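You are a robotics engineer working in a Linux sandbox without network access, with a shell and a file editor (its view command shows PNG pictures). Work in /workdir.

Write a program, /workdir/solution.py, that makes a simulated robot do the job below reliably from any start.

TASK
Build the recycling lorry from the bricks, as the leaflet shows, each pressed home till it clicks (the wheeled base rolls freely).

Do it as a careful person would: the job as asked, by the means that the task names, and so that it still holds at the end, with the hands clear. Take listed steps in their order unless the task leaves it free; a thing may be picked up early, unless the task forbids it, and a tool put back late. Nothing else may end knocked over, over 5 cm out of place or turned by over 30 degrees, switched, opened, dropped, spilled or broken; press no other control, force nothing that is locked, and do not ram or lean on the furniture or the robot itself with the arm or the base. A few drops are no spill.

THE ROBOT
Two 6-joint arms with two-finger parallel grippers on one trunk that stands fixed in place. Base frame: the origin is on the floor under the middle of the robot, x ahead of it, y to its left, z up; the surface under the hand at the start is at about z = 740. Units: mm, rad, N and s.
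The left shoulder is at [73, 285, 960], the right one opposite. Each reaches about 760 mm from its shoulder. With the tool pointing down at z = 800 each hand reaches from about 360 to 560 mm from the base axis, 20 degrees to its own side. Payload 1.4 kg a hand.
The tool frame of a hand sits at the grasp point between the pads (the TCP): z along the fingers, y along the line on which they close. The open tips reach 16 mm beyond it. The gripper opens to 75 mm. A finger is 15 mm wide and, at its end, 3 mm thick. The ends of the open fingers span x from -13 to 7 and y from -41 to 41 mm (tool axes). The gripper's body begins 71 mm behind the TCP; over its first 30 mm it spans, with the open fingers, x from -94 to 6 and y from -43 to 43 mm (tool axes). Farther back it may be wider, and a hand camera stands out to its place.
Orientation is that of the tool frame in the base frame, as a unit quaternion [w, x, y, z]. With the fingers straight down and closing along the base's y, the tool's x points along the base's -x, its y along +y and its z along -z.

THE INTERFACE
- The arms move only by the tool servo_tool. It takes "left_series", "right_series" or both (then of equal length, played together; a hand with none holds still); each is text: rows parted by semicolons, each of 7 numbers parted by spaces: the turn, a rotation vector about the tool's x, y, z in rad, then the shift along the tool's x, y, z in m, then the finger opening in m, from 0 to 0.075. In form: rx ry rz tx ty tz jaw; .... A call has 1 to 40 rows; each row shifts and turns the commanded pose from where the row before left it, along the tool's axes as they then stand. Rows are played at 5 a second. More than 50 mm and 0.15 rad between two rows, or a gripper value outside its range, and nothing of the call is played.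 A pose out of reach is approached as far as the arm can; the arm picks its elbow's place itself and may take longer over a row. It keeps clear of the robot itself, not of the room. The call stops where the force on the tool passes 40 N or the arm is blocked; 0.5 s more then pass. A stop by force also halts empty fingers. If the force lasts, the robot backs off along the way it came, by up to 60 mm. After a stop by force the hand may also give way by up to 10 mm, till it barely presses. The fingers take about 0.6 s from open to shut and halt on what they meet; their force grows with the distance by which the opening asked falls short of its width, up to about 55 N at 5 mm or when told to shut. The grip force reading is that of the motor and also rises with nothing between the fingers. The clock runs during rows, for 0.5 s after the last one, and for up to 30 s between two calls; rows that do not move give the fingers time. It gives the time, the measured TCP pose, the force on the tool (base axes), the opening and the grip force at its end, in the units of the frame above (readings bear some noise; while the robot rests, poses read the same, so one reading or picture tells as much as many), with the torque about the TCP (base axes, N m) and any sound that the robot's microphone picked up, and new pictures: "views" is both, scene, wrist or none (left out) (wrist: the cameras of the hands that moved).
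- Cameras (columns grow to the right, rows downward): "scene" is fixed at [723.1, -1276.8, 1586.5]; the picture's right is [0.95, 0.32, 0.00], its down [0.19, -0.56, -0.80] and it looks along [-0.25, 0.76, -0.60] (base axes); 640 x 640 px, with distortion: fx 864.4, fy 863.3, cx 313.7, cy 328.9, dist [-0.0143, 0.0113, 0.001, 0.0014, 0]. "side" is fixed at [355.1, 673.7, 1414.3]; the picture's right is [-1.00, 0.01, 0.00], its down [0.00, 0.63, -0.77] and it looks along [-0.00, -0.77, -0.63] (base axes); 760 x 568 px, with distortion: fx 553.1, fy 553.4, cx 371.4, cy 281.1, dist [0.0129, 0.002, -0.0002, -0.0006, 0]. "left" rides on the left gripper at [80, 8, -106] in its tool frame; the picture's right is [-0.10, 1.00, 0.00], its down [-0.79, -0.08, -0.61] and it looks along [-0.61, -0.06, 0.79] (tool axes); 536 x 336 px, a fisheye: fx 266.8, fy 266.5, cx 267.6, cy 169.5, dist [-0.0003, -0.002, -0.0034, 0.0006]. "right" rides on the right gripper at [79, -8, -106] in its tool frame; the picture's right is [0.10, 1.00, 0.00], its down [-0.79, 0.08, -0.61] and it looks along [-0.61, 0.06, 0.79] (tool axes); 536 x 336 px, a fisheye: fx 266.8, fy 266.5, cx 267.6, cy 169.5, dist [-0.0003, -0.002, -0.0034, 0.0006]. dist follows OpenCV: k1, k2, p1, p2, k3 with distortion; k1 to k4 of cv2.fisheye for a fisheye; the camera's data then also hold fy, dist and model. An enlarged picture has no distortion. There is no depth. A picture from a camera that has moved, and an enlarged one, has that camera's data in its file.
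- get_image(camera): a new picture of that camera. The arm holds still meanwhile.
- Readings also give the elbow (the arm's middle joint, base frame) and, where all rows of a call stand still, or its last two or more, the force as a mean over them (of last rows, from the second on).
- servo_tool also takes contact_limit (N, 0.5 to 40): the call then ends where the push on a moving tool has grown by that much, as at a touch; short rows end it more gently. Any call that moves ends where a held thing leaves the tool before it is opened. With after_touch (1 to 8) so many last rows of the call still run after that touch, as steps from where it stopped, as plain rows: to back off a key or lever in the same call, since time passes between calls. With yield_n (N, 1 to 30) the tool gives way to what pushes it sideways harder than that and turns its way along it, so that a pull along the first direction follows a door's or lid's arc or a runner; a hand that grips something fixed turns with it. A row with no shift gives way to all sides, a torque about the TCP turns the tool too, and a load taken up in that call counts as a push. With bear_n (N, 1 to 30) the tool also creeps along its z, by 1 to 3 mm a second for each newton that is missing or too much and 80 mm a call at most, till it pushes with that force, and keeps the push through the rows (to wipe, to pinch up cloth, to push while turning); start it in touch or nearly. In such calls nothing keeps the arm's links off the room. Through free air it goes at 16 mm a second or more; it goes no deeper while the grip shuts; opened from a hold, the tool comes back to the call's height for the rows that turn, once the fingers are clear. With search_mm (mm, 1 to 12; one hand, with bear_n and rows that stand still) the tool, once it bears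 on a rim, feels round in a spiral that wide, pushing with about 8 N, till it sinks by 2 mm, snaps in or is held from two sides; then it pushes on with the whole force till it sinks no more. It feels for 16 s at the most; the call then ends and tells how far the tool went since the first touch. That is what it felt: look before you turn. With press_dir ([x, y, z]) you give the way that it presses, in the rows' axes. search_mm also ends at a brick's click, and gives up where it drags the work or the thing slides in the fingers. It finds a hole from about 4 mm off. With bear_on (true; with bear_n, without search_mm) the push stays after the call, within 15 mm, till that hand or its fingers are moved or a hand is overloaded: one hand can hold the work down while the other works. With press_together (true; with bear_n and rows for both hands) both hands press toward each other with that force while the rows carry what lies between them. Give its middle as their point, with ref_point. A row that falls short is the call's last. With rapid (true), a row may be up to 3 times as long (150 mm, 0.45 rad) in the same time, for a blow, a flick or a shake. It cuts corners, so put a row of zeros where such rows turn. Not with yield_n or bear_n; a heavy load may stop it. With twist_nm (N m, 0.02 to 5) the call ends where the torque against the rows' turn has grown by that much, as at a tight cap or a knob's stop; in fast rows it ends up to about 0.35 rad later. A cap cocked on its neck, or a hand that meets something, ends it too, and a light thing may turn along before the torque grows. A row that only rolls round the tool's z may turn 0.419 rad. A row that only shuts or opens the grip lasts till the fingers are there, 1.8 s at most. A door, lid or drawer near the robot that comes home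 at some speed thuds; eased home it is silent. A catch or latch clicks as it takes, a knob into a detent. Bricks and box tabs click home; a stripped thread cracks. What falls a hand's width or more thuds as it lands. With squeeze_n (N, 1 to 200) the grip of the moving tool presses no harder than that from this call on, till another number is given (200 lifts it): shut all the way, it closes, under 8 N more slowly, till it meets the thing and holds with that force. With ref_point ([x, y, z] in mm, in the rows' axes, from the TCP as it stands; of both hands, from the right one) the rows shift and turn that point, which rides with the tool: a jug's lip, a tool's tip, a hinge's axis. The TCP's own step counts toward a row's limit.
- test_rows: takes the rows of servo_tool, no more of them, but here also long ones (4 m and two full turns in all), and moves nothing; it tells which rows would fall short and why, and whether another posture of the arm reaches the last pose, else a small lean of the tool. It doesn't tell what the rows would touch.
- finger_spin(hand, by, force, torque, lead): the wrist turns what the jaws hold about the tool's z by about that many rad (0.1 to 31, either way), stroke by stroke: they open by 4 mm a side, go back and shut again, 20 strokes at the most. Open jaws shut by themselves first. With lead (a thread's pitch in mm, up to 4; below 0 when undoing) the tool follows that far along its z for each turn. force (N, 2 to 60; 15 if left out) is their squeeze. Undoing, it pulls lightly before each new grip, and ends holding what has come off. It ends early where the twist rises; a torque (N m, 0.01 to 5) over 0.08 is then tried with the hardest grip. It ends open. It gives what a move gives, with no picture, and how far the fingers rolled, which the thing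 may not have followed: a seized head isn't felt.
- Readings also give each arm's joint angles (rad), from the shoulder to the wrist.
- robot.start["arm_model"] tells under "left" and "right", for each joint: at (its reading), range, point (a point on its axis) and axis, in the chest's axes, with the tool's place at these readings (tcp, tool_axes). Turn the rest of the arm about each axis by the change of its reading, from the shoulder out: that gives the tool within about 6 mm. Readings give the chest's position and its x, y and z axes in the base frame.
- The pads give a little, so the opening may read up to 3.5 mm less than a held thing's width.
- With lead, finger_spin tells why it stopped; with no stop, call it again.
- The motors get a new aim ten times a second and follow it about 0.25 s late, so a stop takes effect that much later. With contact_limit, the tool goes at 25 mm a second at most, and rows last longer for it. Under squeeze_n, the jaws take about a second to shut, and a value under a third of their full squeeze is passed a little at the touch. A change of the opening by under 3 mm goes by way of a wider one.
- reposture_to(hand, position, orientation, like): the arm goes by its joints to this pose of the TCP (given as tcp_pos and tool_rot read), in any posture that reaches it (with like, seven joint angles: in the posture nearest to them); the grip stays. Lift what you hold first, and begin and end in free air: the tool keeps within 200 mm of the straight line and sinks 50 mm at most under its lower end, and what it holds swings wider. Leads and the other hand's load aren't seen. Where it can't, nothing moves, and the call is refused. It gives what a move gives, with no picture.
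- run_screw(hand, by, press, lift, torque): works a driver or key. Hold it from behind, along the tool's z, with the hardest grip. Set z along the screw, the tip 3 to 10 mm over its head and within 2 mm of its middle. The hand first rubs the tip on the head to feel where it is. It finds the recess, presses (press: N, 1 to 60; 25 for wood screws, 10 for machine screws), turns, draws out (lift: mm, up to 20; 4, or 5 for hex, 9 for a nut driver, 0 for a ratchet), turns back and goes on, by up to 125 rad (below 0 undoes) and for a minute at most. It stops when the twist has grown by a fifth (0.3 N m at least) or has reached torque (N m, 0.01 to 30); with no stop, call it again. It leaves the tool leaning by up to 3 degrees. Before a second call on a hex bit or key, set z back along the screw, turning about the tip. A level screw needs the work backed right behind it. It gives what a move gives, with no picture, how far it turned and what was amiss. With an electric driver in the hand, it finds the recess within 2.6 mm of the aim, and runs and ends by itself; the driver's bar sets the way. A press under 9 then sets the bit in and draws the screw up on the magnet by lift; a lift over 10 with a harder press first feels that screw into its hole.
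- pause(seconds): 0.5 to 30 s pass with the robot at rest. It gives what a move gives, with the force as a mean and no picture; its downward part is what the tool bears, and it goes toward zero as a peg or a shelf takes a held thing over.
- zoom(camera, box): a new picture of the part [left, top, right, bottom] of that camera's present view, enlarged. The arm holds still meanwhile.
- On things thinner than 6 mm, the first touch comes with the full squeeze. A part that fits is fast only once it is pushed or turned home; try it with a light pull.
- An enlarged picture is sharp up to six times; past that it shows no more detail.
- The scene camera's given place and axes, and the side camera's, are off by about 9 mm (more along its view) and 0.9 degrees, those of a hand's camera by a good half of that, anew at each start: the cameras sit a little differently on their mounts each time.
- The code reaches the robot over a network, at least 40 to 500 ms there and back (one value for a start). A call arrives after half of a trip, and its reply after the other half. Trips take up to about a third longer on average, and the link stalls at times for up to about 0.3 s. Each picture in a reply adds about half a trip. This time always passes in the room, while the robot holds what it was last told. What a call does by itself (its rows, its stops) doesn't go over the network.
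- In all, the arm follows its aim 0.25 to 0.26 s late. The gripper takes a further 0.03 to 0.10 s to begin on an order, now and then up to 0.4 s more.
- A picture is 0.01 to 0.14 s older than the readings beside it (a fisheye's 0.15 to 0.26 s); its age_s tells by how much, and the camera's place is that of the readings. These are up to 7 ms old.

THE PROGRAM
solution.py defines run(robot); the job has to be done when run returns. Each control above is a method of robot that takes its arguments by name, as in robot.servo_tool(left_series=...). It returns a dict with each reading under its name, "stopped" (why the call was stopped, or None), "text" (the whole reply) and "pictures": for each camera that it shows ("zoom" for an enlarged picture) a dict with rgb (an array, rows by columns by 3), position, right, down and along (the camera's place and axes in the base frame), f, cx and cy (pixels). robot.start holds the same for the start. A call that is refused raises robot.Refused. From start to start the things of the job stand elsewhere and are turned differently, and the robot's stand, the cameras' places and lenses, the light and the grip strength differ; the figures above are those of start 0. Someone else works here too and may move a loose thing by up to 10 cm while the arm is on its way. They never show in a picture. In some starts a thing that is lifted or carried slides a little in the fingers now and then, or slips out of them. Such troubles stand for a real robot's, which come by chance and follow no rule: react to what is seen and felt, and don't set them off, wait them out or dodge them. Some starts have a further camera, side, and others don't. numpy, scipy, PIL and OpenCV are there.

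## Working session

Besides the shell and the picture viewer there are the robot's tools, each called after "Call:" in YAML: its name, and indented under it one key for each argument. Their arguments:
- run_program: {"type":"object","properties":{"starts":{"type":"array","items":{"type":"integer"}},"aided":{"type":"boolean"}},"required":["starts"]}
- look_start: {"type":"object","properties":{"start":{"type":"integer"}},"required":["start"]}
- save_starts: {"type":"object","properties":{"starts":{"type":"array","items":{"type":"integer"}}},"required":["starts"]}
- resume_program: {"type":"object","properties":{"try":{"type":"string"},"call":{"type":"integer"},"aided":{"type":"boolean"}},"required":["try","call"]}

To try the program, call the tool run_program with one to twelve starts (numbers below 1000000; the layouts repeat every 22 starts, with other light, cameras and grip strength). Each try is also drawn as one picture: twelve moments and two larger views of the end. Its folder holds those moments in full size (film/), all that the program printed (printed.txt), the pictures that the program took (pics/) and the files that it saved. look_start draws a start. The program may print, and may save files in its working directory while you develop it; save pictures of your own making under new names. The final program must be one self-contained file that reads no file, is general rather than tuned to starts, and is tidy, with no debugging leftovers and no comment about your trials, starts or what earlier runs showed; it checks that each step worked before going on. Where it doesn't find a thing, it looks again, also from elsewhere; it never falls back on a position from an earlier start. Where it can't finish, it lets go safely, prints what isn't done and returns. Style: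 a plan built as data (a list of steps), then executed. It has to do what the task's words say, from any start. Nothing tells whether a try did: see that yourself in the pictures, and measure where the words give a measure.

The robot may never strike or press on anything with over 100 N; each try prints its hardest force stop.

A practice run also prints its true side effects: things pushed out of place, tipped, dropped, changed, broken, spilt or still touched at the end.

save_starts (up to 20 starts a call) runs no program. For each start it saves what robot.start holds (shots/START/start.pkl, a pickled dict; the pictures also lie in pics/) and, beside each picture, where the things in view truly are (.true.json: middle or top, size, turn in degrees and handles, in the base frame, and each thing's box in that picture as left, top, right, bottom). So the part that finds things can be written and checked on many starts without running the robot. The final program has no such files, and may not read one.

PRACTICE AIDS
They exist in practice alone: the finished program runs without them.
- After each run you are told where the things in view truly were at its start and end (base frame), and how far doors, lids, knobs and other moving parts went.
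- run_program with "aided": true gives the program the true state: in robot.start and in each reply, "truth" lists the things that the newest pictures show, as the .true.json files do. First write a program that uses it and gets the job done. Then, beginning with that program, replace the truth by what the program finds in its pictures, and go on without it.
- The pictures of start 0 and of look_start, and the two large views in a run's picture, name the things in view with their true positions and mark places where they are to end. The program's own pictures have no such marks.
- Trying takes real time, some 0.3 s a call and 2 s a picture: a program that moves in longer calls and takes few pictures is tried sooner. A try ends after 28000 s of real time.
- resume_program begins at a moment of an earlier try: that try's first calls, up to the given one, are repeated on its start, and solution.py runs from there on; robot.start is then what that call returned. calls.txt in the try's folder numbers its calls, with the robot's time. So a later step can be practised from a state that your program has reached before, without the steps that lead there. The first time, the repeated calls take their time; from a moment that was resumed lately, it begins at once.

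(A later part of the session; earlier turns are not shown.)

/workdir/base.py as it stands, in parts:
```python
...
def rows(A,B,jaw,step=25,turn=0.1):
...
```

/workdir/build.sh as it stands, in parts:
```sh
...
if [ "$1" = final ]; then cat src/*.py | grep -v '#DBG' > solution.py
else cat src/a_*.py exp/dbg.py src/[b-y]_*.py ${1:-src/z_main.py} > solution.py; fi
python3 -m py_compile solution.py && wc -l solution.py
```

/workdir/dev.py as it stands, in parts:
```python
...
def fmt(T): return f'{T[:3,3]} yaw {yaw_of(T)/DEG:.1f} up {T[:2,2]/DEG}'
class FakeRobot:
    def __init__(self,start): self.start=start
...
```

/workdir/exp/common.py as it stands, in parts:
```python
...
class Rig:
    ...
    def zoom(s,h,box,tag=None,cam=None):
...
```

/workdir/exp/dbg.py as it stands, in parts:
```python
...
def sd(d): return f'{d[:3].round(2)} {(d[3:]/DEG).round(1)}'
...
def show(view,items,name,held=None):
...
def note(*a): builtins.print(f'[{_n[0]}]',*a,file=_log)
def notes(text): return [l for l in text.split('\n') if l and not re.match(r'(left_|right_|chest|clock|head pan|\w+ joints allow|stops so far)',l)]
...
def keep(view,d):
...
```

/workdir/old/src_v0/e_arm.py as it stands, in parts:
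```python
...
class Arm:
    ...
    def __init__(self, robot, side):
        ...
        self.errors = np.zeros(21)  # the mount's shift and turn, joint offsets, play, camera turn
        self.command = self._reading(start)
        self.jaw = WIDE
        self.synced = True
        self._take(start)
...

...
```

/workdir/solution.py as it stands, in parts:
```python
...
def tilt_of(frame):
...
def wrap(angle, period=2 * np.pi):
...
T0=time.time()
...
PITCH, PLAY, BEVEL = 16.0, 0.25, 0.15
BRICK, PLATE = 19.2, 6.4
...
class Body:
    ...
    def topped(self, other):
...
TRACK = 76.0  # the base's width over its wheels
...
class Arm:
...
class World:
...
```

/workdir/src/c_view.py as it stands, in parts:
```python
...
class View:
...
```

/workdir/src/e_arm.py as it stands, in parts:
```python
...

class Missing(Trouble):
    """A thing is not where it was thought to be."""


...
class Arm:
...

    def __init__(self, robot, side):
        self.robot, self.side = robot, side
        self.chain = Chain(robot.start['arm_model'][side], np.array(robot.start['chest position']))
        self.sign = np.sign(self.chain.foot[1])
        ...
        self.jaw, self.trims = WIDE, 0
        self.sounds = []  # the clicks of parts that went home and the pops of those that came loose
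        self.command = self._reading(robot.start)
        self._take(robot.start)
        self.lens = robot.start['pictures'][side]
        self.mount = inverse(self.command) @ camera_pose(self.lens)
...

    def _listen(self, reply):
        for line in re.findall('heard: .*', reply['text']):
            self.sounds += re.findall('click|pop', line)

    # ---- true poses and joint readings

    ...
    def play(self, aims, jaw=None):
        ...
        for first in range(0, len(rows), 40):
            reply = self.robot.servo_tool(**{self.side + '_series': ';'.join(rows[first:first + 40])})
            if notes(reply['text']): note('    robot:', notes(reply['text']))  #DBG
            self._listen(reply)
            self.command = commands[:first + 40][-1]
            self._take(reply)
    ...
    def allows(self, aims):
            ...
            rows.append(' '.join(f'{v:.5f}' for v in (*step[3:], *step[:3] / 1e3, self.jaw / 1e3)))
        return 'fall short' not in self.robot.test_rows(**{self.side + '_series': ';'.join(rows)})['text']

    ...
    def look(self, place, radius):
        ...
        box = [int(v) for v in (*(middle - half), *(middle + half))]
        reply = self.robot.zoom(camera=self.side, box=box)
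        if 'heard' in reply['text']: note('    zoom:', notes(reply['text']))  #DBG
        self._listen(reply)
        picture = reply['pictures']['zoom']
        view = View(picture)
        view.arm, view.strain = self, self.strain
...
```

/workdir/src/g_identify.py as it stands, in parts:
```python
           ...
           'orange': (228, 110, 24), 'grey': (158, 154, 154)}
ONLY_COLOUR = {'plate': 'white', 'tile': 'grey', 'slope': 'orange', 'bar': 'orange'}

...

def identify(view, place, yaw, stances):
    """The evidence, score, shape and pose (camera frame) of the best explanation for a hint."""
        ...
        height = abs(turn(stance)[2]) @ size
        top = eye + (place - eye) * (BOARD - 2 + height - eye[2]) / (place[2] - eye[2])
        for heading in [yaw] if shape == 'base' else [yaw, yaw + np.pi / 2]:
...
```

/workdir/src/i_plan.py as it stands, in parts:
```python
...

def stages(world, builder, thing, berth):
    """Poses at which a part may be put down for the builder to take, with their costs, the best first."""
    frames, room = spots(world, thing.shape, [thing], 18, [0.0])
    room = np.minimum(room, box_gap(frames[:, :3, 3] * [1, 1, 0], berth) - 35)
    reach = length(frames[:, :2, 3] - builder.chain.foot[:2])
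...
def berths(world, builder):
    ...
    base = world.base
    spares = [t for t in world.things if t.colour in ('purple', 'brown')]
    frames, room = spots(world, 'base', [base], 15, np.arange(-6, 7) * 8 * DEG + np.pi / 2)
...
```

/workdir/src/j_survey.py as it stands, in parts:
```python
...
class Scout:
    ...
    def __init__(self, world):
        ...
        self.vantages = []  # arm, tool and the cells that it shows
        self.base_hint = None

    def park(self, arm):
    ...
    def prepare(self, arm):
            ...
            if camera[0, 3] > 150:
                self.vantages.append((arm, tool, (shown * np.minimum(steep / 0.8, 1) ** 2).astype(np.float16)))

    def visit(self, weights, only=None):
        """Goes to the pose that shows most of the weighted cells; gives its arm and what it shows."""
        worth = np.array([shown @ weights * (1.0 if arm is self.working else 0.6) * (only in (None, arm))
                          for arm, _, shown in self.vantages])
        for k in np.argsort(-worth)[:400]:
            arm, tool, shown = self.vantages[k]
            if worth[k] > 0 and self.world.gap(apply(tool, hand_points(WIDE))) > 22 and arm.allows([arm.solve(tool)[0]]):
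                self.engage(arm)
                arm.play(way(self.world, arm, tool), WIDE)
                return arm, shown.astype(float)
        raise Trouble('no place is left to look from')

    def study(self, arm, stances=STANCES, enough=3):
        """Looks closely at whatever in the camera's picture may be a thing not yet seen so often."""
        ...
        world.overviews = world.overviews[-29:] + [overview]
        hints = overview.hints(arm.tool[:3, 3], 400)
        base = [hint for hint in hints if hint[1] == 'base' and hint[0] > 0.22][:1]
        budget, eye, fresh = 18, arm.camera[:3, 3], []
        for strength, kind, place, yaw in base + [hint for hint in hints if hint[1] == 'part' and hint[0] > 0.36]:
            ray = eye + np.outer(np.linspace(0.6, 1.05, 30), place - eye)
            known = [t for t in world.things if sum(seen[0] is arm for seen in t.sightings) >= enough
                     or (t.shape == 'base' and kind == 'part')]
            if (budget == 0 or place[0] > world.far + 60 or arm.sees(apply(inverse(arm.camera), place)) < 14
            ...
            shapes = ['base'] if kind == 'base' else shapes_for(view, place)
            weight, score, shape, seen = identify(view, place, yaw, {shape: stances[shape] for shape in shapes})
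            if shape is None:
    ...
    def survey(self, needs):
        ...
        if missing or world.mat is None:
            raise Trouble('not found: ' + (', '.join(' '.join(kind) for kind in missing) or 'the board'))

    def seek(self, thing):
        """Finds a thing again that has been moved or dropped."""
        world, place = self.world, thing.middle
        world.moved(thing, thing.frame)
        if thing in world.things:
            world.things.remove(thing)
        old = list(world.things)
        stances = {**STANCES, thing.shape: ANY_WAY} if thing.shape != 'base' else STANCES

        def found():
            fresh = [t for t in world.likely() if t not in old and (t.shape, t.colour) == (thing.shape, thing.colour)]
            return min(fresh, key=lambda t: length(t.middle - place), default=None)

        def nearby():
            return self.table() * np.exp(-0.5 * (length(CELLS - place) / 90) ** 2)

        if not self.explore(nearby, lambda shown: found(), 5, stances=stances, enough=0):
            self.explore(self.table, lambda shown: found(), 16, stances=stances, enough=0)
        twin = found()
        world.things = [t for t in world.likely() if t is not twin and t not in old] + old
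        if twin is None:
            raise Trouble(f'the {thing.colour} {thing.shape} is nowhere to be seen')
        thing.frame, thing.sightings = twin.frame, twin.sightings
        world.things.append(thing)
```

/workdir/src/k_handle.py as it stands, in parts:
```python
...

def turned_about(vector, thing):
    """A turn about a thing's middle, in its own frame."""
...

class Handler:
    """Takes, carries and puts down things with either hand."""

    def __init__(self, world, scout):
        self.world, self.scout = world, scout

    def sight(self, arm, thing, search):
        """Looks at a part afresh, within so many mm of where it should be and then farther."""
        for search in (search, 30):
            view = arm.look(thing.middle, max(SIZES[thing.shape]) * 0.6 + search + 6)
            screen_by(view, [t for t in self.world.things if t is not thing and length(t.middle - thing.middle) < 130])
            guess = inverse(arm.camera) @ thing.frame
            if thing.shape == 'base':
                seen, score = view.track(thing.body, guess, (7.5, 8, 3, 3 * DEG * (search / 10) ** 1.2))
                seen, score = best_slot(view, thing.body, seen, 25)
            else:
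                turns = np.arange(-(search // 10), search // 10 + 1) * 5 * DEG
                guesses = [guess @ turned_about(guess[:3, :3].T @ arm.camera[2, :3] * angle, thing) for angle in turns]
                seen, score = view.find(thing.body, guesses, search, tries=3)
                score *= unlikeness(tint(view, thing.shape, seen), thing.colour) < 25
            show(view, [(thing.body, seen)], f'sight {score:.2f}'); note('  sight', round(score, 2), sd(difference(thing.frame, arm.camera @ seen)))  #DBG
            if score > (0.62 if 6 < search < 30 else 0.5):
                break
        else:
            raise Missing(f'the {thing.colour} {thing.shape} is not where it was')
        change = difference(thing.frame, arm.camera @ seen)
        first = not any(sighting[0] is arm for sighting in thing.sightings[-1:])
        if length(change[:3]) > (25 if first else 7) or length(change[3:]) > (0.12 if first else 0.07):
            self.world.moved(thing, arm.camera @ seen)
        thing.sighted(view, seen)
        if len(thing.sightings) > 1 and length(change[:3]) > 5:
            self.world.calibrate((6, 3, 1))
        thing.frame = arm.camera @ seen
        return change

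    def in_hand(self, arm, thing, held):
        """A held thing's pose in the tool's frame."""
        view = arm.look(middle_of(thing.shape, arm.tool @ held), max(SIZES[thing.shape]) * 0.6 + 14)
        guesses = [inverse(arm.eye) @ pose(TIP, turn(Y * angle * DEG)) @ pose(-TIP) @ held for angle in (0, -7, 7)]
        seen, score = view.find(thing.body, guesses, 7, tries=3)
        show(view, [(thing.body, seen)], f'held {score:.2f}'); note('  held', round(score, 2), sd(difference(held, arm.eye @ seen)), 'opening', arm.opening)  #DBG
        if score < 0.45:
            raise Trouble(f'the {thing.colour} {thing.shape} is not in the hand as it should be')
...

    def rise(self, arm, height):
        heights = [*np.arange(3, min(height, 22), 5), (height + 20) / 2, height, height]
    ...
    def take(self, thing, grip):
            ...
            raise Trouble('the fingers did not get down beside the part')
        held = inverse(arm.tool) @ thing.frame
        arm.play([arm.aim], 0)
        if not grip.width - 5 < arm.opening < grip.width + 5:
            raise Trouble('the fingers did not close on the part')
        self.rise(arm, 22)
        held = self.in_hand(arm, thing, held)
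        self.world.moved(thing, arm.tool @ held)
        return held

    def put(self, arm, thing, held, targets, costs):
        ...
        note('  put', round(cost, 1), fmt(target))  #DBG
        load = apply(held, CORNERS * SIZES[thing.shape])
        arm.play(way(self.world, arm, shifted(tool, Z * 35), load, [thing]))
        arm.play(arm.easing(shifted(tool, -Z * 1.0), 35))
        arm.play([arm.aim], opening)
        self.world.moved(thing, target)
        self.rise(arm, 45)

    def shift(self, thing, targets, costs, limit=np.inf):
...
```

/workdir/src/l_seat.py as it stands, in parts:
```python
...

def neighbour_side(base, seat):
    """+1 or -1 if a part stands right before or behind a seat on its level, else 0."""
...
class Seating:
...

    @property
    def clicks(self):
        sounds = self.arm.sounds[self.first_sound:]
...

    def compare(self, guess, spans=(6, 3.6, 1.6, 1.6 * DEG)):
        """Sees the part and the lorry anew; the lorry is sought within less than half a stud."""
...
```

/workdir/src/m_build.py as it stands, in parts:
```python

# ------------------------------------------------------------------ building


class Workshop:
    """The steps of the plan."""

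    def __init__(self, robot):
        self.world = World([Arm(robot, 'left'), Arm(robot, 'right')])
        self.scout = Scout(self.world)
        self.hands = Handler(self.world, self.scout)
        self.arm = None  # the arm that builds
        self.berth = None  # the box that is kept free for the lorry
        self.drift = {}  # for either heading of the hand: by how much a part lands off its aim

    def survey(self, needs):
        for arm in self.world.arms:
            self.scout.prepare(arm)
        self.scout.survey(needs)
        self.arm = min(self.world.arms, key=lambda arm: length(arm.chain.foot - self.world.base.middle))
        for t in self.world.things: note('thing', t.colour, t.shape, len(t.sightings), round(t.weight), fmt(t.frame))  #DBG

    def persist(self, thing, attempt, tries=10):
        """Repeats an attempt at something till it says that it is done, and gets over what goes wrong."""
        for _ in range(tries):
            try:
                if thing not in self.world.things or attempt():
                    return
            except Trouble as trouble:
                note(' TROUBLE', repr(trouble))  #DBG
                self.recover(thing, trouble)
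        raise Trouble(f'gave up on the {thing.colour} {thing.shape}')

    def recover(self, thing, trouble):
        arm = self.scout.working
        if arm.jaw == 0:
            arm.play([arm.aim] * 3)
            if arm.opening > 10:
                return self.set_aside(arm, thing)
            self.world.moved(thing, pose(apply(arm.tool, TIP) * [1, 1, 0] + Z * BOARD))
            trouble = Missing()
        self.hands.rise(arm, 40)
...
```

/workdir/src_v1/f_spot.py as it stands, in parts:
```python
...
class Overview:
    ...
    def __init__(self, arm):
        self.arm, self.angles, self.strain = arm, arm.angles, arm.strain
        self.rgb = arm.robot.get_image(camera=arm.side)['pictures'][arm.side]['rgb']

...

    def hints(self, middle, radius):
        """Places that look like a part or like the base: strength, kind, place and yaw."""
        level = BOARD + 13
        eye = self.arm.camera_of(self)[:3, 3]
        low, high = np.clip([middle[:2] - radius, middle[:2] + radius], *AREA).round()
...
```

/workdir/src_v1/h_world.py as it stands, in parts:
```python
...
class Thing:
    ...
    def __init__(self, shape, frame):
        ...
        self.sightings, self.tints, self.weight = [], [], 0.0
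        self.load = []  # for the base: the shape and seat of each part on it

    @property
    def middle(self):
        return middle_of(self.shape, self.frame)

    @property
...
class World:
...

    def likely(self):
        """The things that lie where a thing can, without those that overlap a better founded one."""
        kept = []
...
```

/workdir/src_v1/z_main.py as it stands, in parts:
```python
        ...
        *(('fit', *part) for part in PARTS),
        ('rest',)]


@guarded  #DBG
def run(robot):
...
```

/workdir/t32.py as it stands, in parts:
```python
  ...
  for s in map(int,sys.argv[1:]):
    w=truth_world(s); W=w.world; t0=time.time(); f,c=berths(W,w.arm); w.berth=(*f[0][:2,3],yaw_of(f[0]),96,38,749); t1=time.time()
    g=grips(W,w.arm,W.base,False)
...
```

```bash
cd /workdir && cp -r src src_v2 && python3 - <<'EOF'
import re
def sub(f,a,b,n=1):
    s=open('src/'+f).read(); assert s.count(a)>=1,(f,a); open('src/'+f,'w').write(s.replace(a,b) if n==0 else s.replace(a,b,n))
sub('e_arm.py','''class Missing(Trouble):
    """A thing is not where it was thought to be."""
''','''class Link:
    """Calls the robot, and keeps count of the parts that it has heard click home."""

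    def __init__(self, robot):
        self.robot, self.start = robot, robot.start
        self.clicks = 0  # less the pops of parts that came loose again

    def call(self, tool, **arguments):
        try:
            reply = getattr(self.robot, tool)(**arguments)
        except self.robot.Refused as refusal:
            raise Trouble(f'{tool} was refused: {refusal}') from refusal
        if notes(reply['text']) and (tool == 'servo_tool' or 'heard' in reply['text']): note('    robot:', notes(reply['text']))  #DBG
        heard = ' '.join(re.findall('heard: .*', reply['text']))
        self.clicks += heard.count('click') - heard.count('pop')
        return reply
''')
sub('e_arm.py','''    def __init__(self, robot, side):
        self.robot, self.side = robot, side
        self.chain = Chain(robot.start['arm_model'][side], np.array(robot.start['chest position']))''','''    def __init__(self, link, side):
        self.link, self.side, start = link, side, link.start
        self.chain = Chain(start['arm_model'][side], np.array(start['chest position']))''')
sub('e_arm.py','''        self.sounds = []  # the clicks of parts that went home and the pops of those that came loose
        self.command = self._reading(robot.start)
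        self._take(robot.start)
        self.lens = robot.start['pictures'][side]''','''        self.command = self._reading(start)
        self._take(start)
        self.lens = start['pictures'][side]''')
sub('e_arm.py','''    def _listen(self, reply):
        for line in re.findall('heard: .*', reply['text']):
            self.sounds += re.findall('click|pop', line)

''','')
sub('e_arm.py','''            reply = self.robot.servo_tool(**{self.side + '_series': ';'.join(rows[first:first + 40])})
            if notes(reply['text']): note('    robot:', notes(reply['text']))  #DBG
            self._listen(reply)
''','''            reply = self.link.call('servo_tool', **{self.side + '_series': ';'.join(rows[first:first + 40])})
''')
sub('e_arm.py','''self.robot.test_rows(**{''','''self.link.call('test_rows', **{''')
sub('e_arm.py','''        reply = self.robot.zoom(camera=self.side, box=box)
        if 'heard' in reply['text']: note('    zoom:', notes(reply['text']))  #DBG
        self._listen(reply)
        picture = reply['pictures']['zoom']
''','''        picture = self.link.call('zoom', camera=self.side, box=box)['pictures']['zoom']
''')
sub('f_spot.py',"arm.robot.get_image(camera=arm.side)","arm.link.call('get_image', camera=arm.side)")
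sub('f_spot.py','''    def hints(self, middle, radius):
        """Places that look like a part or like the base: strength, kind, place and yaw."""
        level = BOARD + 13
''','''    def hints(self, middle, radius, ground):
        """Places that look like a part or like the base on that ground: strength, kind, place and yaw."""
        level = ground + 13
''')
sub('g_identify.py','(BOARD - 2 + height - eye[2]) / (place[2] - eye[2])','(ground - 2 + height - eye[2]) / (place[2] - eye[2])')
sub('g_identify.py','def identify(view, place, yaw, stances):','def identify(view, place, yaw, stances, ground):')
sub('h_world.py','''        self.load = []  # for the base: the shape and seat of each part on it
''','''        self.load = []  # for the base: the shape and seat of each part on it
        self.lost = False

    def __str__(self):
        return f'the {self.colour} {self.shape}'
''')
sub('h_world.py','''    def likely(self):
        """The things that lie where a thing can, without those that overlap a better founded one."""''','''    def likely(self):
        """The things that lie on the ground, without those that overlap a better founded one."""''')
sub('j_survey.py','''    def study(self, arm, stances=STANCES, enough=3):''','''    def study(self, arm, stances=STANCES, enough=3, grounds=(BOARD,)):''')
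sub('j_survey.py','''        hints = overview.hints(arm.tool[:3, 3], 400)
''','''        hints = [(*hint, ground) for ground in grounds for hint in overview.hints(arm.tool[:3, 3], 400, ground)]
        hints.sort(key=lambda hint: -hint[0])
''')
sub('j_survey.py','for strength, kind, place, yaw in base +','for strength, kind, place, yaw, ground in base +')
sub('j_survey.py','''                     or (t.shape == 'base' and kind == 'part')]''','''                     or (t.shape == 'base' and kind == 'part')] if ground == BOARD else []''')
sub('j_survey.py','{shape: stances[shape] for shape in shapes})','{shape: stances[shape] for shape in shapes}, ground)')
s=open('src/j_survey.py').read()
s=s[:s.index('    def seek(self, thing):')]+'''    def seek(self, thing):
        """Finds a thing again that has been moved or dropped: near by, on top of others, or anywhere."""
        world, place = self.world, thing.middle
        world.moved(thing, thing.frame)
        old = [t for t in world.things if t is not thing]
        stances = {**STANCES, thing.shape: ANY_WAY} if thing.shape != 'base' else STANCES

        def found(shown=None):
            fresh = [t for t in world.things if t not in old and str(t) == str(thing)
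                     and t.corners[:, 2].min() > TABLE - 7 and t.middle[0] < world.far + 25
                     and all(box_gap(t.middle, box) > 0 for box in world.boxes_of(old))]
            return max(fresh, key=lambda t: t.weight - length(t.middle - place), default=None)

        def nearby():
            return self.table() * np.exp(-0.5 * (length(CELLS - place) / 90) ** 2)

        world.things = list(old)
        try:
            for wanted, looks, heights in ((nearby, 4, (0,)), (nearby, 3, (20, 36, 56, 76)), (self.table, 16, (0,))):
                if self.explore(wanted, found, looks, stances=stances, enough=0, grounds=BOARD + np.array(heights)):
                    break
            twin = found()
            old += [t for t in world.likely() if t not in old and str(t) != str(thing) and world.replaces(t, old)]
        finally:
            world.things = [t for t in old if not t.lost] + [thing]
        if twin is None:
            raise Trouble(f'{thing} is nowhere to be seen')
        thing.frame, thing.sightings, thing.lost = twin.frame, twin.sightings, False
'''
open('src/j_survey.py','w').write(s)
EOF
grep -n "Missing\|sounds\|\.robot" src/*.py
```

```text
src/e_arm.py:20:        self.robot, self.start = robot, robot.start
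src/e_arm.py:25:            reply = getattr(self.robot, tool)(**arguments)
src/e_arm.py:26:        except self.robot.Refused as refusal:
src/k_handle.py:41:            raise Missing(f'the {thing.colour} {thing.shape} is not where it was')
src/l_seat.py:30:        self.first_sound = len(arm.sounds)
src/l_seat.py:34:        sounds = self.arm.sounds[self.first_sound:]
src/l_seat.py:35:        return sounds.count('click') - sounds.count('pop')
src/l_seat.py:113:        note('  pressed', round(most), rocking, arm.sounds[self.first_sound:], sd(self.miss), 'F', arm.force)  #DBG
src/m_build.py:42:            trouble = Missing()
src/m_build.py:44:        if isinstance(trouble, Missing):
```

```bash
cd /workdir && python3 - <<'EOF'
def sub(f,a,b,n=1):
    s=open('src/'+f).read(); assert s.count(a)>=1,(f,a); open('src/'+f,'w').write(s.replace(a,b) if n==0 else s.replace(a,b,n))
sub('j_survey.py','''            old += [t for t in world.likely() if t not in old and str(t) != str(thing) and world.replaces(t, old)]
        finally:
            world.things = [t for t in old if not t.lost] + [thing]
''','''        finally:
            world.things = old + [thing]
''')
sub('j_survey.py','for box in world.boxes_of(old))]','for other in old for box in other.boxes())]')

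# ---- handler
s=open('src/k_handle.py').read()
a=s.index('class Handler:'); b=s.index('    def rise(self')
s=s[:a]+'''class Handler:
    """Takes, carries and puts down things with either hand."""

    def __init__(self, world, scout):
        self.world, self.scout = world, scout
        self.taken = None  # the thing last taken, its pose in the tool's frame and the tool's pose then

    def sight(self, arm, thing, search):
        """Looks at a thing afresh, within so many mm of where it should be and then farther."""
        for search in (search, 30, 110) if thing.load else (search, 30):
            view = arm.look(thing.middle, max(SIZES[thing.shape]) * 0.6 + search + 6)
            screen_by(view, [t for t in self.world.things if t is not thing and length(t.middle - thing.middle) < 130])
            guess = inverse(arm.camera) @ thing.frame
            step = (2.5 if thing.shape == 'base' else 5) * DEG
            turns = np.arange(-(search // 10), search // 10 + 1) * step * (1 + (search > 30))
            guesses = [guess @ turned_about(thing.frame[2, :3] * angle, thing) for angle in turns]
            if thing.shape != 'base':
                seen, score = view.find(thing.body, guesses, search, tries=3)
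                score *= unlikeness(tint(view, thing.shape, seen), thing.colour) < 25
            else:
                guess = guess if search < 30 else view.find(thing.body, guesses, search)[0]
                seen, score = best_slot(view, thing.body, view.track(thing.body, guess, (7.5, 8, 3, 3 * DEG))[0], 25)
            show(view, [(thing.body, seen)], f'sight {score:.2f}'); note('  sight', search, round(score, 2), sd(difference(thing.frame, arm.camera @ seen)))  #DBG
            if score > (0.62 if 6 < search < 30 else 0.5):
                break
        else:
            thing.lost = True
            raise Trouble(f'{thing} is not where it was')
        change = difference(thing.frame, arm.camera @ seen)
        first = not any(sighting[0] is arm for sighting in thing.sightings[-1:])
        if length(change[:3]) > (25 if first else 7) or length(change[3:]) > (0.12 if first else 0.07):
            self.world.moved(thing, arm.camera @ seen)
        thing.sighted(view, seen)
        if len(thing.sightings) > 1 and length(change[:3]) > 5:
            self.world.calibrate((6, 3, 1))
        thing.frame, thing.lost = arm.camera @ seen, False
        return change

'''+s[b:]
a=s.index('def turned_about'); b=s.index('class Handler:')
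s=s[:b]+'''def find_held(view, thing, held):
    """A held thing's pose in the camera's frame; it may have slid or swung between the fingers."""
    for angles, search in (((0,), 4), ((0, -7, 7), 8), (range(-42, 43, 6), 18)):
        guesses = [inverse(view.arm.eye) @ pose(TIP, turn(Y * angle * DEG)) @ pose(-TIP) @ held for angle in angles]
        seen, score = view.find(thing.body, guesses, search, 1.2 + 0.8 * (search > 4), tries=1 + search // 4)
        if score > (0.62 if search == 4 else 0.5):
            break
    if score < 0.42 or abs((view.arm.eye @ seen)[1, 3] - held[1, 3]) > 6:
        show(view, [(thing.body, seen)], f'not held {score:.2f}')  #DBG
        raise Trouble(f'{thing} is not in the hand as it should be')
    return seen, score


'''+s[b:]
open('src/k_handle.py','w').write(s)
sub('k_handle.py','''        held = inverse(arm.tool) @ thing.frame
        arm.play([arm.aim], 0)
''','''        held = inverse(arm.tool) @ thing.frame
        self.taken = (thing, held, arm.tool)
        arm.play([arm.aim], 0)
''')
sub('k_handle.py','''        held = self.in_hand(arm, thing, held)
        self.world.moved(thing, arm.tool @ held)
        return held
''','''        view = arm.look(middle_of(thing.shape, arm.tool @ held), max(SIZES[thing.shape]) * 0.6 + 14)
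        seen, score = find_held(view, thing, held)
        show(view, [(thing.body, seen)], f'held {score:.2f}'); note('  held', round(score, 2), sd(difference(held, arm.eye @ seen)), 'opening', arm.opening)  #DBG
        return arm.eye @ seen
''')
sub('k_handle.py','''        load = apply(held, CORNERS * SIZES[thing.shape])
        arm.play(way(self.world, arm, shifted(tool, Z * 35), load, [thing]))
        arm.play(arm.easing(shifted(tool, -Z * 1.0), 35))
        arm.play([arm.aim], opening)
        self.world.moved(thing, target)
        self.rise(arm, 45)
''','''        self.set_down(arm, thing, held, tool, target)

    def set_down(self, arm, thing, held, tool, target):
        """Carries a held thing till the tool has this pose, and lets go of it."""
        arm.play(way(self.world, arm, shifted(tool, Z * 35), apply(held, CORNERS * SIZES[thing.shape]), [thing]))
        arm.play(arm.easing(shifted(tool, -Z * 1.0), 35))
        self.world.moved(thing, target)
        arm.play([arm.aim], arm.opening + 11)
        self.rise(arm, 45)

    def free(self, arm):
        """Puts what the shut hand holds back where it was taken, or notes that it has fallen out."""
        thing, held, tool = self.taken
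        arm.play([arm.aim] * 4)
        if arm.opening > 8:
            self.rise(arm, 22)
            self.set_down(arm, thing, held, tool, tool @ held)
        else:
            self.world.moved(thing, flat(*(arm.tool @ held)[:2, 3], BOARD, yaw_of(arm.tool @ held)))
            thing.lost = True
            self.rise(arm, 40)
            arm.play([arm.aim], WIDE)
''')

# ---- seating
s=open('src/l_seat.py').read()
a=s.index('        self.first_sound'); b=s.index('    @property\n    def spot')
s=s[:a]+'''        self.stops = 0

    @property
    def home(self):
        """Whether a click has been heard for this part and for each before it."""
        return self.arm.link.clicks > len(self.base.load)

'''+s[b:]
a=s.index('    def compare(self'); 
s=s[:a]+'''    def play(self, aims):
        """Moves; a stop is no matter so long as the part stays in the hand."""
        try:
            self.arm.play(aims)
        except Trouble:
            self.stops += 1
            note('    stop', self.stops)  #DBG
            self.arm.play([self.arm.pushing(self.arm.angles, -Z * 3, self.spot)] * 3)
            if self.stops > 5 or self.arm.opening < 8:
                raise

    def compare(self, guess, spans=(6, 3.6, 1.6, 1.6 * DEG)):
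        """Sees the part and the lorry anew; the lorry is sought within less than half a stud."""
        arm, thing, base = self.arm, self.thing, self.base
        part, goal = middle_of(thing.shape, arm.tool @ self.held), middle_of(thing.shape, guess @ self.seat)
        view = arm.look((part + goal) / 2 + 8 * unit((arm.camera[:3, 3] - goal) * [1, 1, 0]),
                        57 + length(part - goal) / 3)
        screen_by(view, [base])
        seen, score = find_held(view, thing, self.held)
        view.screens[-1] = (thing.body.moved(seen), 1.0)
        lorry, lorry_score = view.track(base.body, inverse(arm.camera) @ guess, spans)
        show(view, [(base.body, lorry)], f'cmp {score:.2f} {lorry_score:.2f}', (thing.body, seen))  #DBG
        keep(view, dict(shape=thing.shape, seen=seen, score=score, load=list(base.load), lorry=lorry, lorry_score=lorry_score, guess=inverse(arm.camera) @ guess, held=inverse(arm.eye) @ self.held, seat=self.seat, eye=arm.eye, spans=spans))  #DBG
        note('    cmp', round(score, 2), round(lorry_score, 2), 'held', sd(difference(self.held, arm.eye @ seen)), 'lorry', sd(difference(guess @ pose(self.seat[:3, 3]), arm.camera @ lorry @ pose(self.seat[:3, 3]))))  #DBG
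        self.held = arm.eye @ seen
        if lorry_score < 0.42:
            base.lost = True
            raise Trouble('the lorry is not where it was')
        self.lorry = arm.camera @ lorry
        base.frame = nudged(base.frame, difference(base.frame, self.lorry) * [1, 1, 0, 0, 0, 1])

    def check_hold(self):
        """The fingers must stand well up, have enough of the part and not reach below it."""
        tips = apply(inverse(self.held), hand_points(48)[:8])[:, 2].min()
        lean = np.arcsin(self.held[0, 2])
        if not (-2.0 < tips < max(SIZES[self.thing.shape][2] - 7, 4) and -10 * DEG < lean < 36 * DEG):
            raise Trouble(f'{self.thing} has slid too far in the fingers')

    def approach(self):
        """Brings the part to just above its seat, a little off its neighbour."""
        arm, above = self.arm, 42 if self.tall else 30
        self.check_hold()
        load = apply(self.held, CORNERS * SIZES[self.thing.shape])
        arm.play(way(self.world, arm, self.tool_at(7, above), load, [self.thing]))
        self.compare(self.base.frame, (7, 7, 3, 3 * DEG))
        self.base.frame = self.lorry
        self.check_hold()
        for drop in (above - 13, 0):
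            arm.play(arm.easing(self.tool_at(7, 13), drop))
            arm.trim()
            if arm.trims > 2:
                break
        self.compare(self.base.frame)
        self.base.frame = self.lorry

    def peck(self, lift):
        """Sets the part down lightly. Tells whether it may have found the studs, and what the miss teaches."""
        arm, aimed, fade = self.arm, self.base.frame, np.linspace(1, 0, 28)
        aims = [arm.solve(self.tool_at(3, 13))[0]] * 2 if lift else []
        aims += arm.swaying([self.tool_at((1 + 3 * self.tall) * share ** 2, 6.2 + 3.8 * share) for share in fade], 1.5 * fade)
        self.play(aims + [arm.pushing(arm.solve(self.tool_at(0, RESTING))[0], -Z * 5, self.spot)] * 2)
        self.compare(aimed @ pose(-1.5 * self.aside))
        miss, rolled = self.miss, difference(aimed, self.lorry)[0]
        ray = self.lorry[:3, :3].T @ (self.spot - arm.camera[:3, 3])
        lesson = miss + np.r_[ray * np.clip(RESTING - miss[2], -1, 1) / ray[2], 0, 0, 0]
        note('  peck', sd(miss), 'level', lesson[:2], 'rolled', round(rolled, 1), 'drift', sd(self.drift), 'F', arm.force)  #DBG
        found = miss[2] < 4.0 or (miss[2] < 5.6 and min(length(miss[:2]), length(lesson[:2])) < 1.0)
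        lesson[0] += rolled * (rolled * self.aside[0] < -1.5)
        return found, np.clip(lesson, [-2, -2, 0, -0.02, -0.02, -0.02], [2, 2, 0, 0.02, 0.02, 0.02])

    def press(self, rocking):
        """Presses once and eases off; rocking moves the push round the part's middle by so many mm."""
        arm, axes, touch = self.arm, self.base.frame[:3, :3], self.arm.angles
        onward = np.sign(axes[:, 0] @ (self.spot - arm.camera[:3, 3]))
        most = min(PRESS, STRAIN / abs(arm.pushing(touch, -Z, self.spot) - touch).max())
        pushes = [(10, 0, 0), (20, 0, 0), (most - 5, 0, 0), (most, 0, 0)]
        if rocking:
            pushes += [(most, rocking * x, 1.3 * rocking * y) for x, y in ((1, 0), (0, 1), (-0.8, 0), (0, -1), (1, 0)) for _ in range(2)]
        pushes += [(most, 0, 0)] * 2 + [(22, 0, 0), (12, 0, 0), (5, -5, 0), (3, -5, 0)]
        lorry = inverse(arm.tool) @ self.lorry @ pose(Z * max(self.miss[2], 0) / 2)
        self.play([arm.pushing(touch, -Z * force, self.spot + axes @ [onward * (5 + x), y, 0]) for force, x, y in pushes])
        if not self.home:
            self.compare(arm.tool @ lorry, (3, 1.2, 2.4, 0))
        else: self.compare(arm.tool @ lorry, (3, 1.2, 2.4, 0))  #DBG
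        note('  pressed', round(most), rocking, self.home, sd(self.miss), 'F', arm.force)  #DBG

    def drive(self):
        """Presses till the click. Tells whether the part has gone onto the studs at all."""
        for rocking in (0, 12, 16, 20, 14, 24):
            self.press(rocking)
            if self.home or (self.miss[2] > 3.0 and (rocking or length(self.miss[:2]) > 1.0)):
                break
        return self.home or self.miss[2] < 3.0

    def finish(self):
        """Pecks at the seat till the part has gone onto its studs."""
        self.approach()
        for attempt in range(30):
            found, lesson = self.peck(attempt > 0)
            if self.home or (found and self.drive()):
                return
            self.check_hold()
            self.drift += 0.35 * lesson
        raise Trouble(f'{self.thing} does not find its studs')
'''
open('src/l_seat.py','w').write(s)
EOF
python3 - <<'EOF'
import os; os.chdir('/workdir')
from dev import *
for lean in (0,12,26):
    t,w=grip(SIZES['brick'],0,lean*DEG); h=inverse(t); print(lean, np.arcsin(h[0,2])/DEG, np.arcsin(h[2,0])/DEG, apply(t,hand_points(48)[:8])[:,2].min())
    t,w=grip(SIZES['tile'],2,lean*DEG); h=inverse(t); print(lean, np.arcsin(h[0,2])/DEG, np.arcsin(h[2,0])/DEG, apply(t,hand_points(48)[:8])[:,2].min())
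EOF
```

```text
0 0.0 0.0 5.0
0 0.0 0.0 0.0
12 -12.0 12.0 5.041582338163554
12 -12.0 -12.0 0.041582338163554056
26 -25.999999999999996 25.999999999999996 5.087674229357816
26 -25.999999999999996 -25.999999999999996 0.0876742293578161
```

```bash
cd /workdir && python3 - <<'EOF'
def sub(f,a,b,n=1):
    s=open('src/'+f).read(); assert s.count(a)>=1,(f,a); open('src/'+f,'w').write(s.replace(a,b) if n==0 else s.replace(a,b,n))
sub('l_seat.py','lean = np.arcsin(self.held[0, 2])','lean = -np.arcsin(self.held[0, 2])')
sub('l_seat.py','''        self.stops = 0
''','''        self.clicks, self.stops = arm.link.clicks, 0
        self.engaged = False  # whether the studs may hold the part, so that it must not be lifted
''')
sub('l_seat.py','''        """Whether a click has been heard for this part and for each before it."""
        return self.arm.link.clicks > len(self.base.load)''','''        return self.arm.link.clicks > self.clicks''')
sub('l_seat.py','''        for rocking in (0, 12, 16, 20, 14, 24):
            self.press(rocking)
            if self.home or (self.miss[2] > 3.0 and (rocking or length(self.miss[:2]) > 1.0)):
                break
        return self.home or self.miss[2] < 3.0
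''','''        self.engaged = True
        for rocking in (0, 12, 16, 20, 24):
            self.press(rocking)
            if self.home or (self.miss[2] > 3.0 and (rocking or length(self.miss[:2]) > 1.0)):
                break
        self.engaged = self.home or self.miss[2] < 3.0
        return self.engaged
''')
sub('l_seat.py','''        most = min(PRESS, STRAIN / abs(arm.pushing(touch, -Z, self.spot) - touch).max())
''','''        most = hardest_push(arm, self.spot)
''')
sub('l_seat.py','''def neighbour_side(''','''def hardest_push(arm, spot):
    return min(PRESS, STRAIN / abs(arm.pushing(arm.angles, -Z, spot) - arm.angles).max())


def neighbour_side(''')
sub('j_survey.py','''        self.base_hint = None
''','''        self.visited = []  # the places of the tool from which it has looked
        self.base_hint = None
''')
sub('j_survey.py','''                          for arm, _, shown in self.vantages])
''','''                          for arm, _, shown in self.vantages])
        for place in self.visited[-3:]:
            worth *= [1 - 0.3 * (abs(tool[:3, 3] - place).max() < 50) for _, tool, _ in self.vantages]
''')
sub('j_survey.py','''                arm.play(way(self.world, arm, tool), WIDE)
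                return''','''                arm.play(way(self.world, arm, tool), WIDE)
                self.visited.append(tool[:3, 3])
                return''')
open('src/m_build.py','w').write('''

# ------------------------------------------------------------------ building

SPARE_COLOURS = ('purple', 'brown')


class Workshop:
    """The steps of the plan."""

    def __init__(self, robot):
        self.link = Link(robot)
        self.world = World([Arm(self.link, 'left'), Arm(self.link, 'right')])
        self.scout = Scout(self.world)
        self.hands = Handler(self.world, self.scout)
        self.arm = None  # the arm that builds
        self.berth = None  # the pose at which the lorry is built
        self.drift = {}  # for either heading of the hand: by how much a part lands off its aim

    def persist(self, thing, attempt, tries=12):
        """Repeats an attempt at a thing till it says that it is done, and gets over what goes wrong."""
        reason = 'no way was found'
        for _ in range(tries):
            try:
                self.recover(thing)
                if attempt():
                    return
            except Trouble as trouble:
                reason = str(trouble)
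                note(' TROUBLE', reason)  #DBG
        raise Trouble(reason)

    def recover(self, thing):
        """Frees the hand, and finds again what has gone astray."""
        arm, base = self.scout.working, self.world.base
        if arm is not None and arm.jaw == 0:
            self.hands.free(arm)
        if base is not None and base.lost:
            self.view_lorry() if base.load else self.scout.seek(base)
        if thing is not None and thing.lost:
            self.scout.seek(thing)

    def view_lorry(self):
        """Looks at the whole lorry from above."""
        base = self.world.base
        arm = self.scout.visit(1.0 * (box_gap(CELLS * [1, 1, 0], base.boxes()[0]) < 20))[0]
        self.hands.sight(arm, base, 14)

    def survey(self, needs):
        """Finds every part and chooses the arm that builds."""
        for arm in self.world.arms:
            self.persist(None, lambda: self.scout.prepare(arm))
        self.persist(None, lambda: self.scout.survey(needs), 3)
        self.arm = min(self.world.arms, key=lambda arm: length(arm.chain.foot - self.world.base.middle))
        for t in self.world.things: note('thing', t.colour, t.shape, len(t.sightings), round(t.weight), fmt(t.frame))  #DBG

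    def stage(self, thing, limit=np.inf):
        """Moves a part to where the building arm takes it more easily, clear of the berth."""
        return self.hands.shift(thing, *stages(self.world, self.arm, thing, self.berth), limit)

    def berth_base(self):
        """Brings the base to where the building arm reaches all of it well."""
        world, base = self.world, self.world.base
        self.persist(base, lambda: self.view_lorry() or True)
        self.berth = berths(world, self.arm)[0][0]
        note('berth', fmt(self.berth), 'base', fmt(base.frame))  #DBG
        self.persist(base, lambda: self.berthed(20, 0.12))

    def berthed(self, slack, skew):
        """Whether the lorry stands at its berth. If not, the berth is cleared and it is put there."""
        world, base = self.world, self.world.base
        miss = difference(self.berth, base.frame)
        if (abs(miss[0]) < slack and abs(miss[1]) < slack * 0.7 and abs(wrap(miss[5], np.pi)) < skew
                and tilt_of(base.frame) < (2 + 2 * bool(base.load)) * DEG):
            return True
        for thing in [t for t in world.things if t is not base and t.colour not in SPARE_COLOURS]:
            if box_gap(thing.corners * [1, 1, 0], berth_box(self.berth)).min() < 18:
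                note('clear', thing)  #DBG
                self.persist(thing, lambda: self.stage(thing))
        self.hands.shift(base, np.array([self.berth, self.berth @ HALF_TURN]), np.zeros(2))
        self.view_lorry()
        return False

    def fit(self, colour, shape, place, height):
        """Fetches a part and presses it home; place is along the lorry from its middle."""
        world, base, seat = self.world, self.world.base, pose([place, 0, height])
        world.calibrate()
        thing = min((t for t in world.things if (t.colour, t.shape) == (colour, shape)),
                    key=lambda t: length(t.middle - base.middle))
        note('=====', colour, shape, place, height, fmt(thing.frame), 'cpu', round(time.process_time()), 'wall', round(time.time() - T0))  #DBG
        seats = [seat] if shape == 'slope' else [seat, seat @ HALF_TURN]

        def attempt():
            if thing not in world.things:
                return True
            if not self.berthed(60, 0.3):
                return False
            options = grips(world, self.arm, thing, True) if thing.upright else []
            for option in options:
                option.cost += min(self.seat_cost(option.tool, seat) for seat in seats)
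            options.sort(key=lambda option: option.cost)
            option = next((option for option in options[:3] if self.hands.reaches(thing, option)), None)
            cost = np.inf if option is None else option.cost
            note(' direct', round(cost, 1))  #DBG
            if (cost > 3.5 and self.stage(thing, cost - 2)) or option is None:
                return False
            held = self.hands.take(thing, option)
            self.press_home(thing, held, min(seats, key=lambda seat: self.seat_cost(inverse(held), seat)))
            return True

        self.persist(thing, attempt)

    def seat_cost(self, tool, seat):
        """The cost of a grip at a seat; the camera had better not look over the part beside it."""
        room = self.arm.solve(self.world.base.frame @ seat @ tool)[1]
        facing = -(seat @ tool)[0, 0] * neighbour_side(self.world.base, seat)
        return (max(0.25 - room, 0) / 0.08) ** 2 + 0.6 * (facing < 0)

    def press_home(self, thing, held, seat):
        """Seats the held part, lets go of it and looks at the lorry."""
        arm, world, base = self.arm, self.world, self.world.base
        drift = self.drift.setdefault((seat @ inverse(held))[0, 0] > 0, np.zeros(6))
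        note('  tips', apply(inverse(held), TIP), 'lean', round(np.arcsin(held[2, 0]) / DEG))  #DBG
        seating = Seating(world, arm, thing, held, seat, drift)
        try:
            seating.finish()
        except Trouble as trouble:
            note('  seating', trouble)  #DBG
            if not seating.engaged:
                raise
        base.load.append((thing.shape, seat))
        base.body = base.body.topped(thing.body.moved(seat))
        world.things.remove(thing)
        world.moved(base, base.frame)
        arm.play([arm.aim], WIDE)
        self.hands.rise(arm, 80)
        self.hands.sight(arm, base, 6)
        for _ in range(2):
            if not seating.home:
                self.push_on(thing.shape, seat)
        note('  DONE home', seating.home, self.link.clicks, 'off berth', sd(difference(self.berth, base.frame)))  #DBG

    def push_on(self, shape, seat):
        """Presses a part that is on its studs from above, with the fingertips."""
        arm, base = self.arm, self.world.base
        self.scout.engage(arm)
        top = base.frame @ seat @ pose([5.0 * (shape == 'slope'), 0, SIZES[shape][2] + 2])
        spot = top[:3, 3]
        tools = np.array([hand_pose(spot, yaw_of(top) + yaw, 4 * DEG) for yaw in (0, np.pi)])
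        tool = tools[arm.solve(tools)[1].argmax()]
        arm.play(way(self.world, arm, shifted(tool, Z * 30)), 13)
        arm.play(arm.easing(shifted(tool, -Z * 2), 30))
        most, touch = hardest_push(arm, spot), arm.angles
        arm.play([arm.pushing(touch, -Z * force, spot) for force in (8, 18, most - 6, most, most, most, 22, 10, 2)])
        self.hands.rise(arm, 30)
        arm.play([shifted_aim(arm, Z * 40)] * 3, WIDE)
        self.hands.sight(arm, base, 6)
        note('  pushed', self.link.clicks)  #DBG

    def inspect(self):
        """Each part must have clicked home; if one has not, all the topmost are pressed once more."""
        base = self.world.base
        tops = {round(seat[0, 3] / (2 * PITCH) - 0.5): (shape, seat) for shape, seat in base.load}
        for shape, seat in list(tops.values()) * 2:
            if self.link.clicks < len(base.load):
                self.persist(base, lambda: self.push_on(shape, seat) or True, 3)
        if self.link.clicks < len(base.load):
            raise Trouble(f'only {self.link.clicks} of {len(base.load)} parts were heard to click home')

    def rest(self):
        """Lets go of what may be held, and takes both hands out of the way."""
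        for arm in self.world.arms:
            if arm.jaw == 0:
                self.hands.free(arm)
            self.scout.park(arm)
''')
sub('m_build.py','''        self.hands.rise(arm, 30)
        arm.play([shifted_aim(arm, Z * 40)] * 3, WIDE)
''','''        self.hands.rise(arm, 70)
        arm.play([arm.aim], WIDE)
''')
sub('i_plan.py','''def stages(world, builder, thing, berth):''','''def berth_box(frame):
    return (*frame[:2, 3], yaw_of(frame), SIZES['base'][0] / 2, TRACK / 2, BOARD)


def stages(world, builder, thing, berth):''')
sub('i_plan.py','[1, 1, 0], berth) - 35)','[1, 1, 0], berth_box(berth)) - 35)')
sub('i_plan.py',"t.colour in ('purple', 'brown')]","t.colour in SPARE_COLOURS]")
sub('m_build.py','''SPARE_COLOURS = ('purple', 'brown')


''','')
sub('g_identify.py',"ONLY_COLOUR =","SPARE_COLOURS = ('purple', 'brown')\nONLY_COLOUR =")
sub('j_survey.py','''                self.vantages.append((arm, tool, (shown * np.minimum(steep / 0.8, 1) ** 2).astype(np.float16)))
''','''                self.vantages.append((arm, tool, (shown * np.minimum(steep / 0.8, 1) ** 2).astype(np.float16)))
        return True
''')
sub('j_survey.py',''' or 'the board'))
''',''' or 'the board'))
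        return True
''')
s=open('src/z_main.py').read()
s=s[:s.index("        ('rest',)]")]+'''        ('inspect',)]


@guarded  #DBG
def run(robot):
    workshop = Workshop(robot)
    steps = list(PLAN)
    if os.getcwd().endswith(SHORT): steps = steps[:2] + [('fit', *p) for p in SHORT_PARTS] + steps[-1:]  #DBG
    try:
        while steps:
            name, *arguments = steps[0]
            getattr(workshop, name)(*arguments)
            steps.pop(0)
        print('The lorry is built.')
    except Trouble as trouble:
        print(f'Stopped: {trouble}.')
        print('Not done:', ', '.join(' '.join(word for word in step if isinstance(word, str)) for step in steps))
    finally:
        workshop.rest()
'''
s=s.replace('@guarded','''SHORT = ('start4', 'start7', 'start16')  #DBG
SHORT_PARTS = [('green', 'brick', slot(1), FIRST), ('grey', 'tile', slot(1), SECOND), ('white', 'brick', slot(0), FIRST), ('white', 'plate', slot(0), SECOND), ('orange', 'bar', slot(0) + 8, SECOND + PLATE), ('red', 'brick', slot(2), FIRST), ('grey', 'tile', slot(2), SECOND), ('yellow', 'brick', slot(4), FIRST), ('orange', 'slope', slot(5), FIRST), ('grey', 'tile', slot(4), SECOND)]  #DBG
@guarded''')
open('src/z_main.py','w').write(s)
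EOF
sed -i 's/^class FakeRobot:/class FakeRobot:\n    Refused=Exception/' dev.py; sed -i 's/w.berth=(\*f\[0\]\[:2,3\],yaw_of(f\[0\]),96,38,749)/w.berth=f[0]/' t32.py
./build.sh && timeout 300 python3 t32.py 21 2>&1 | tail -1; python3 - <<'EOF'
import ast,builtins
src=open('/workdir/solution.py').read(); t=ast.parse(src)
defined=set(dir(builtins))
for n in ast.walk(t):
    if isinstance(n,(ast.FunctionDef,ast.ClassDef)): defined.add(n.name)
    elif isinstance(n,ast.Name) and isinstance(n.ctx,ast.Store): defined.add(n.id)
    elif isinstance(n,ast.arg): defined.add(n.arg)
    elif isinstance(n,ast.alias): defined.add((n.asname or n.name).split('.')[0])
    elif isinstance(n,ast.ExceptHandler) and n.name: defined.add(n.name)
print({n.id for n in ast.walk(t) if isinstance(n,ast.Name) and n.id not in defined})
EOF
```

```text
2062 solution.py
21 far 544 base [ 487. -296.] -> [ 421. -300.] 90 c0.0 g0.0 |..... r2+0... r0+0.... l0+0. l0+0. l0+0. t 0.4 2.5
set()
```

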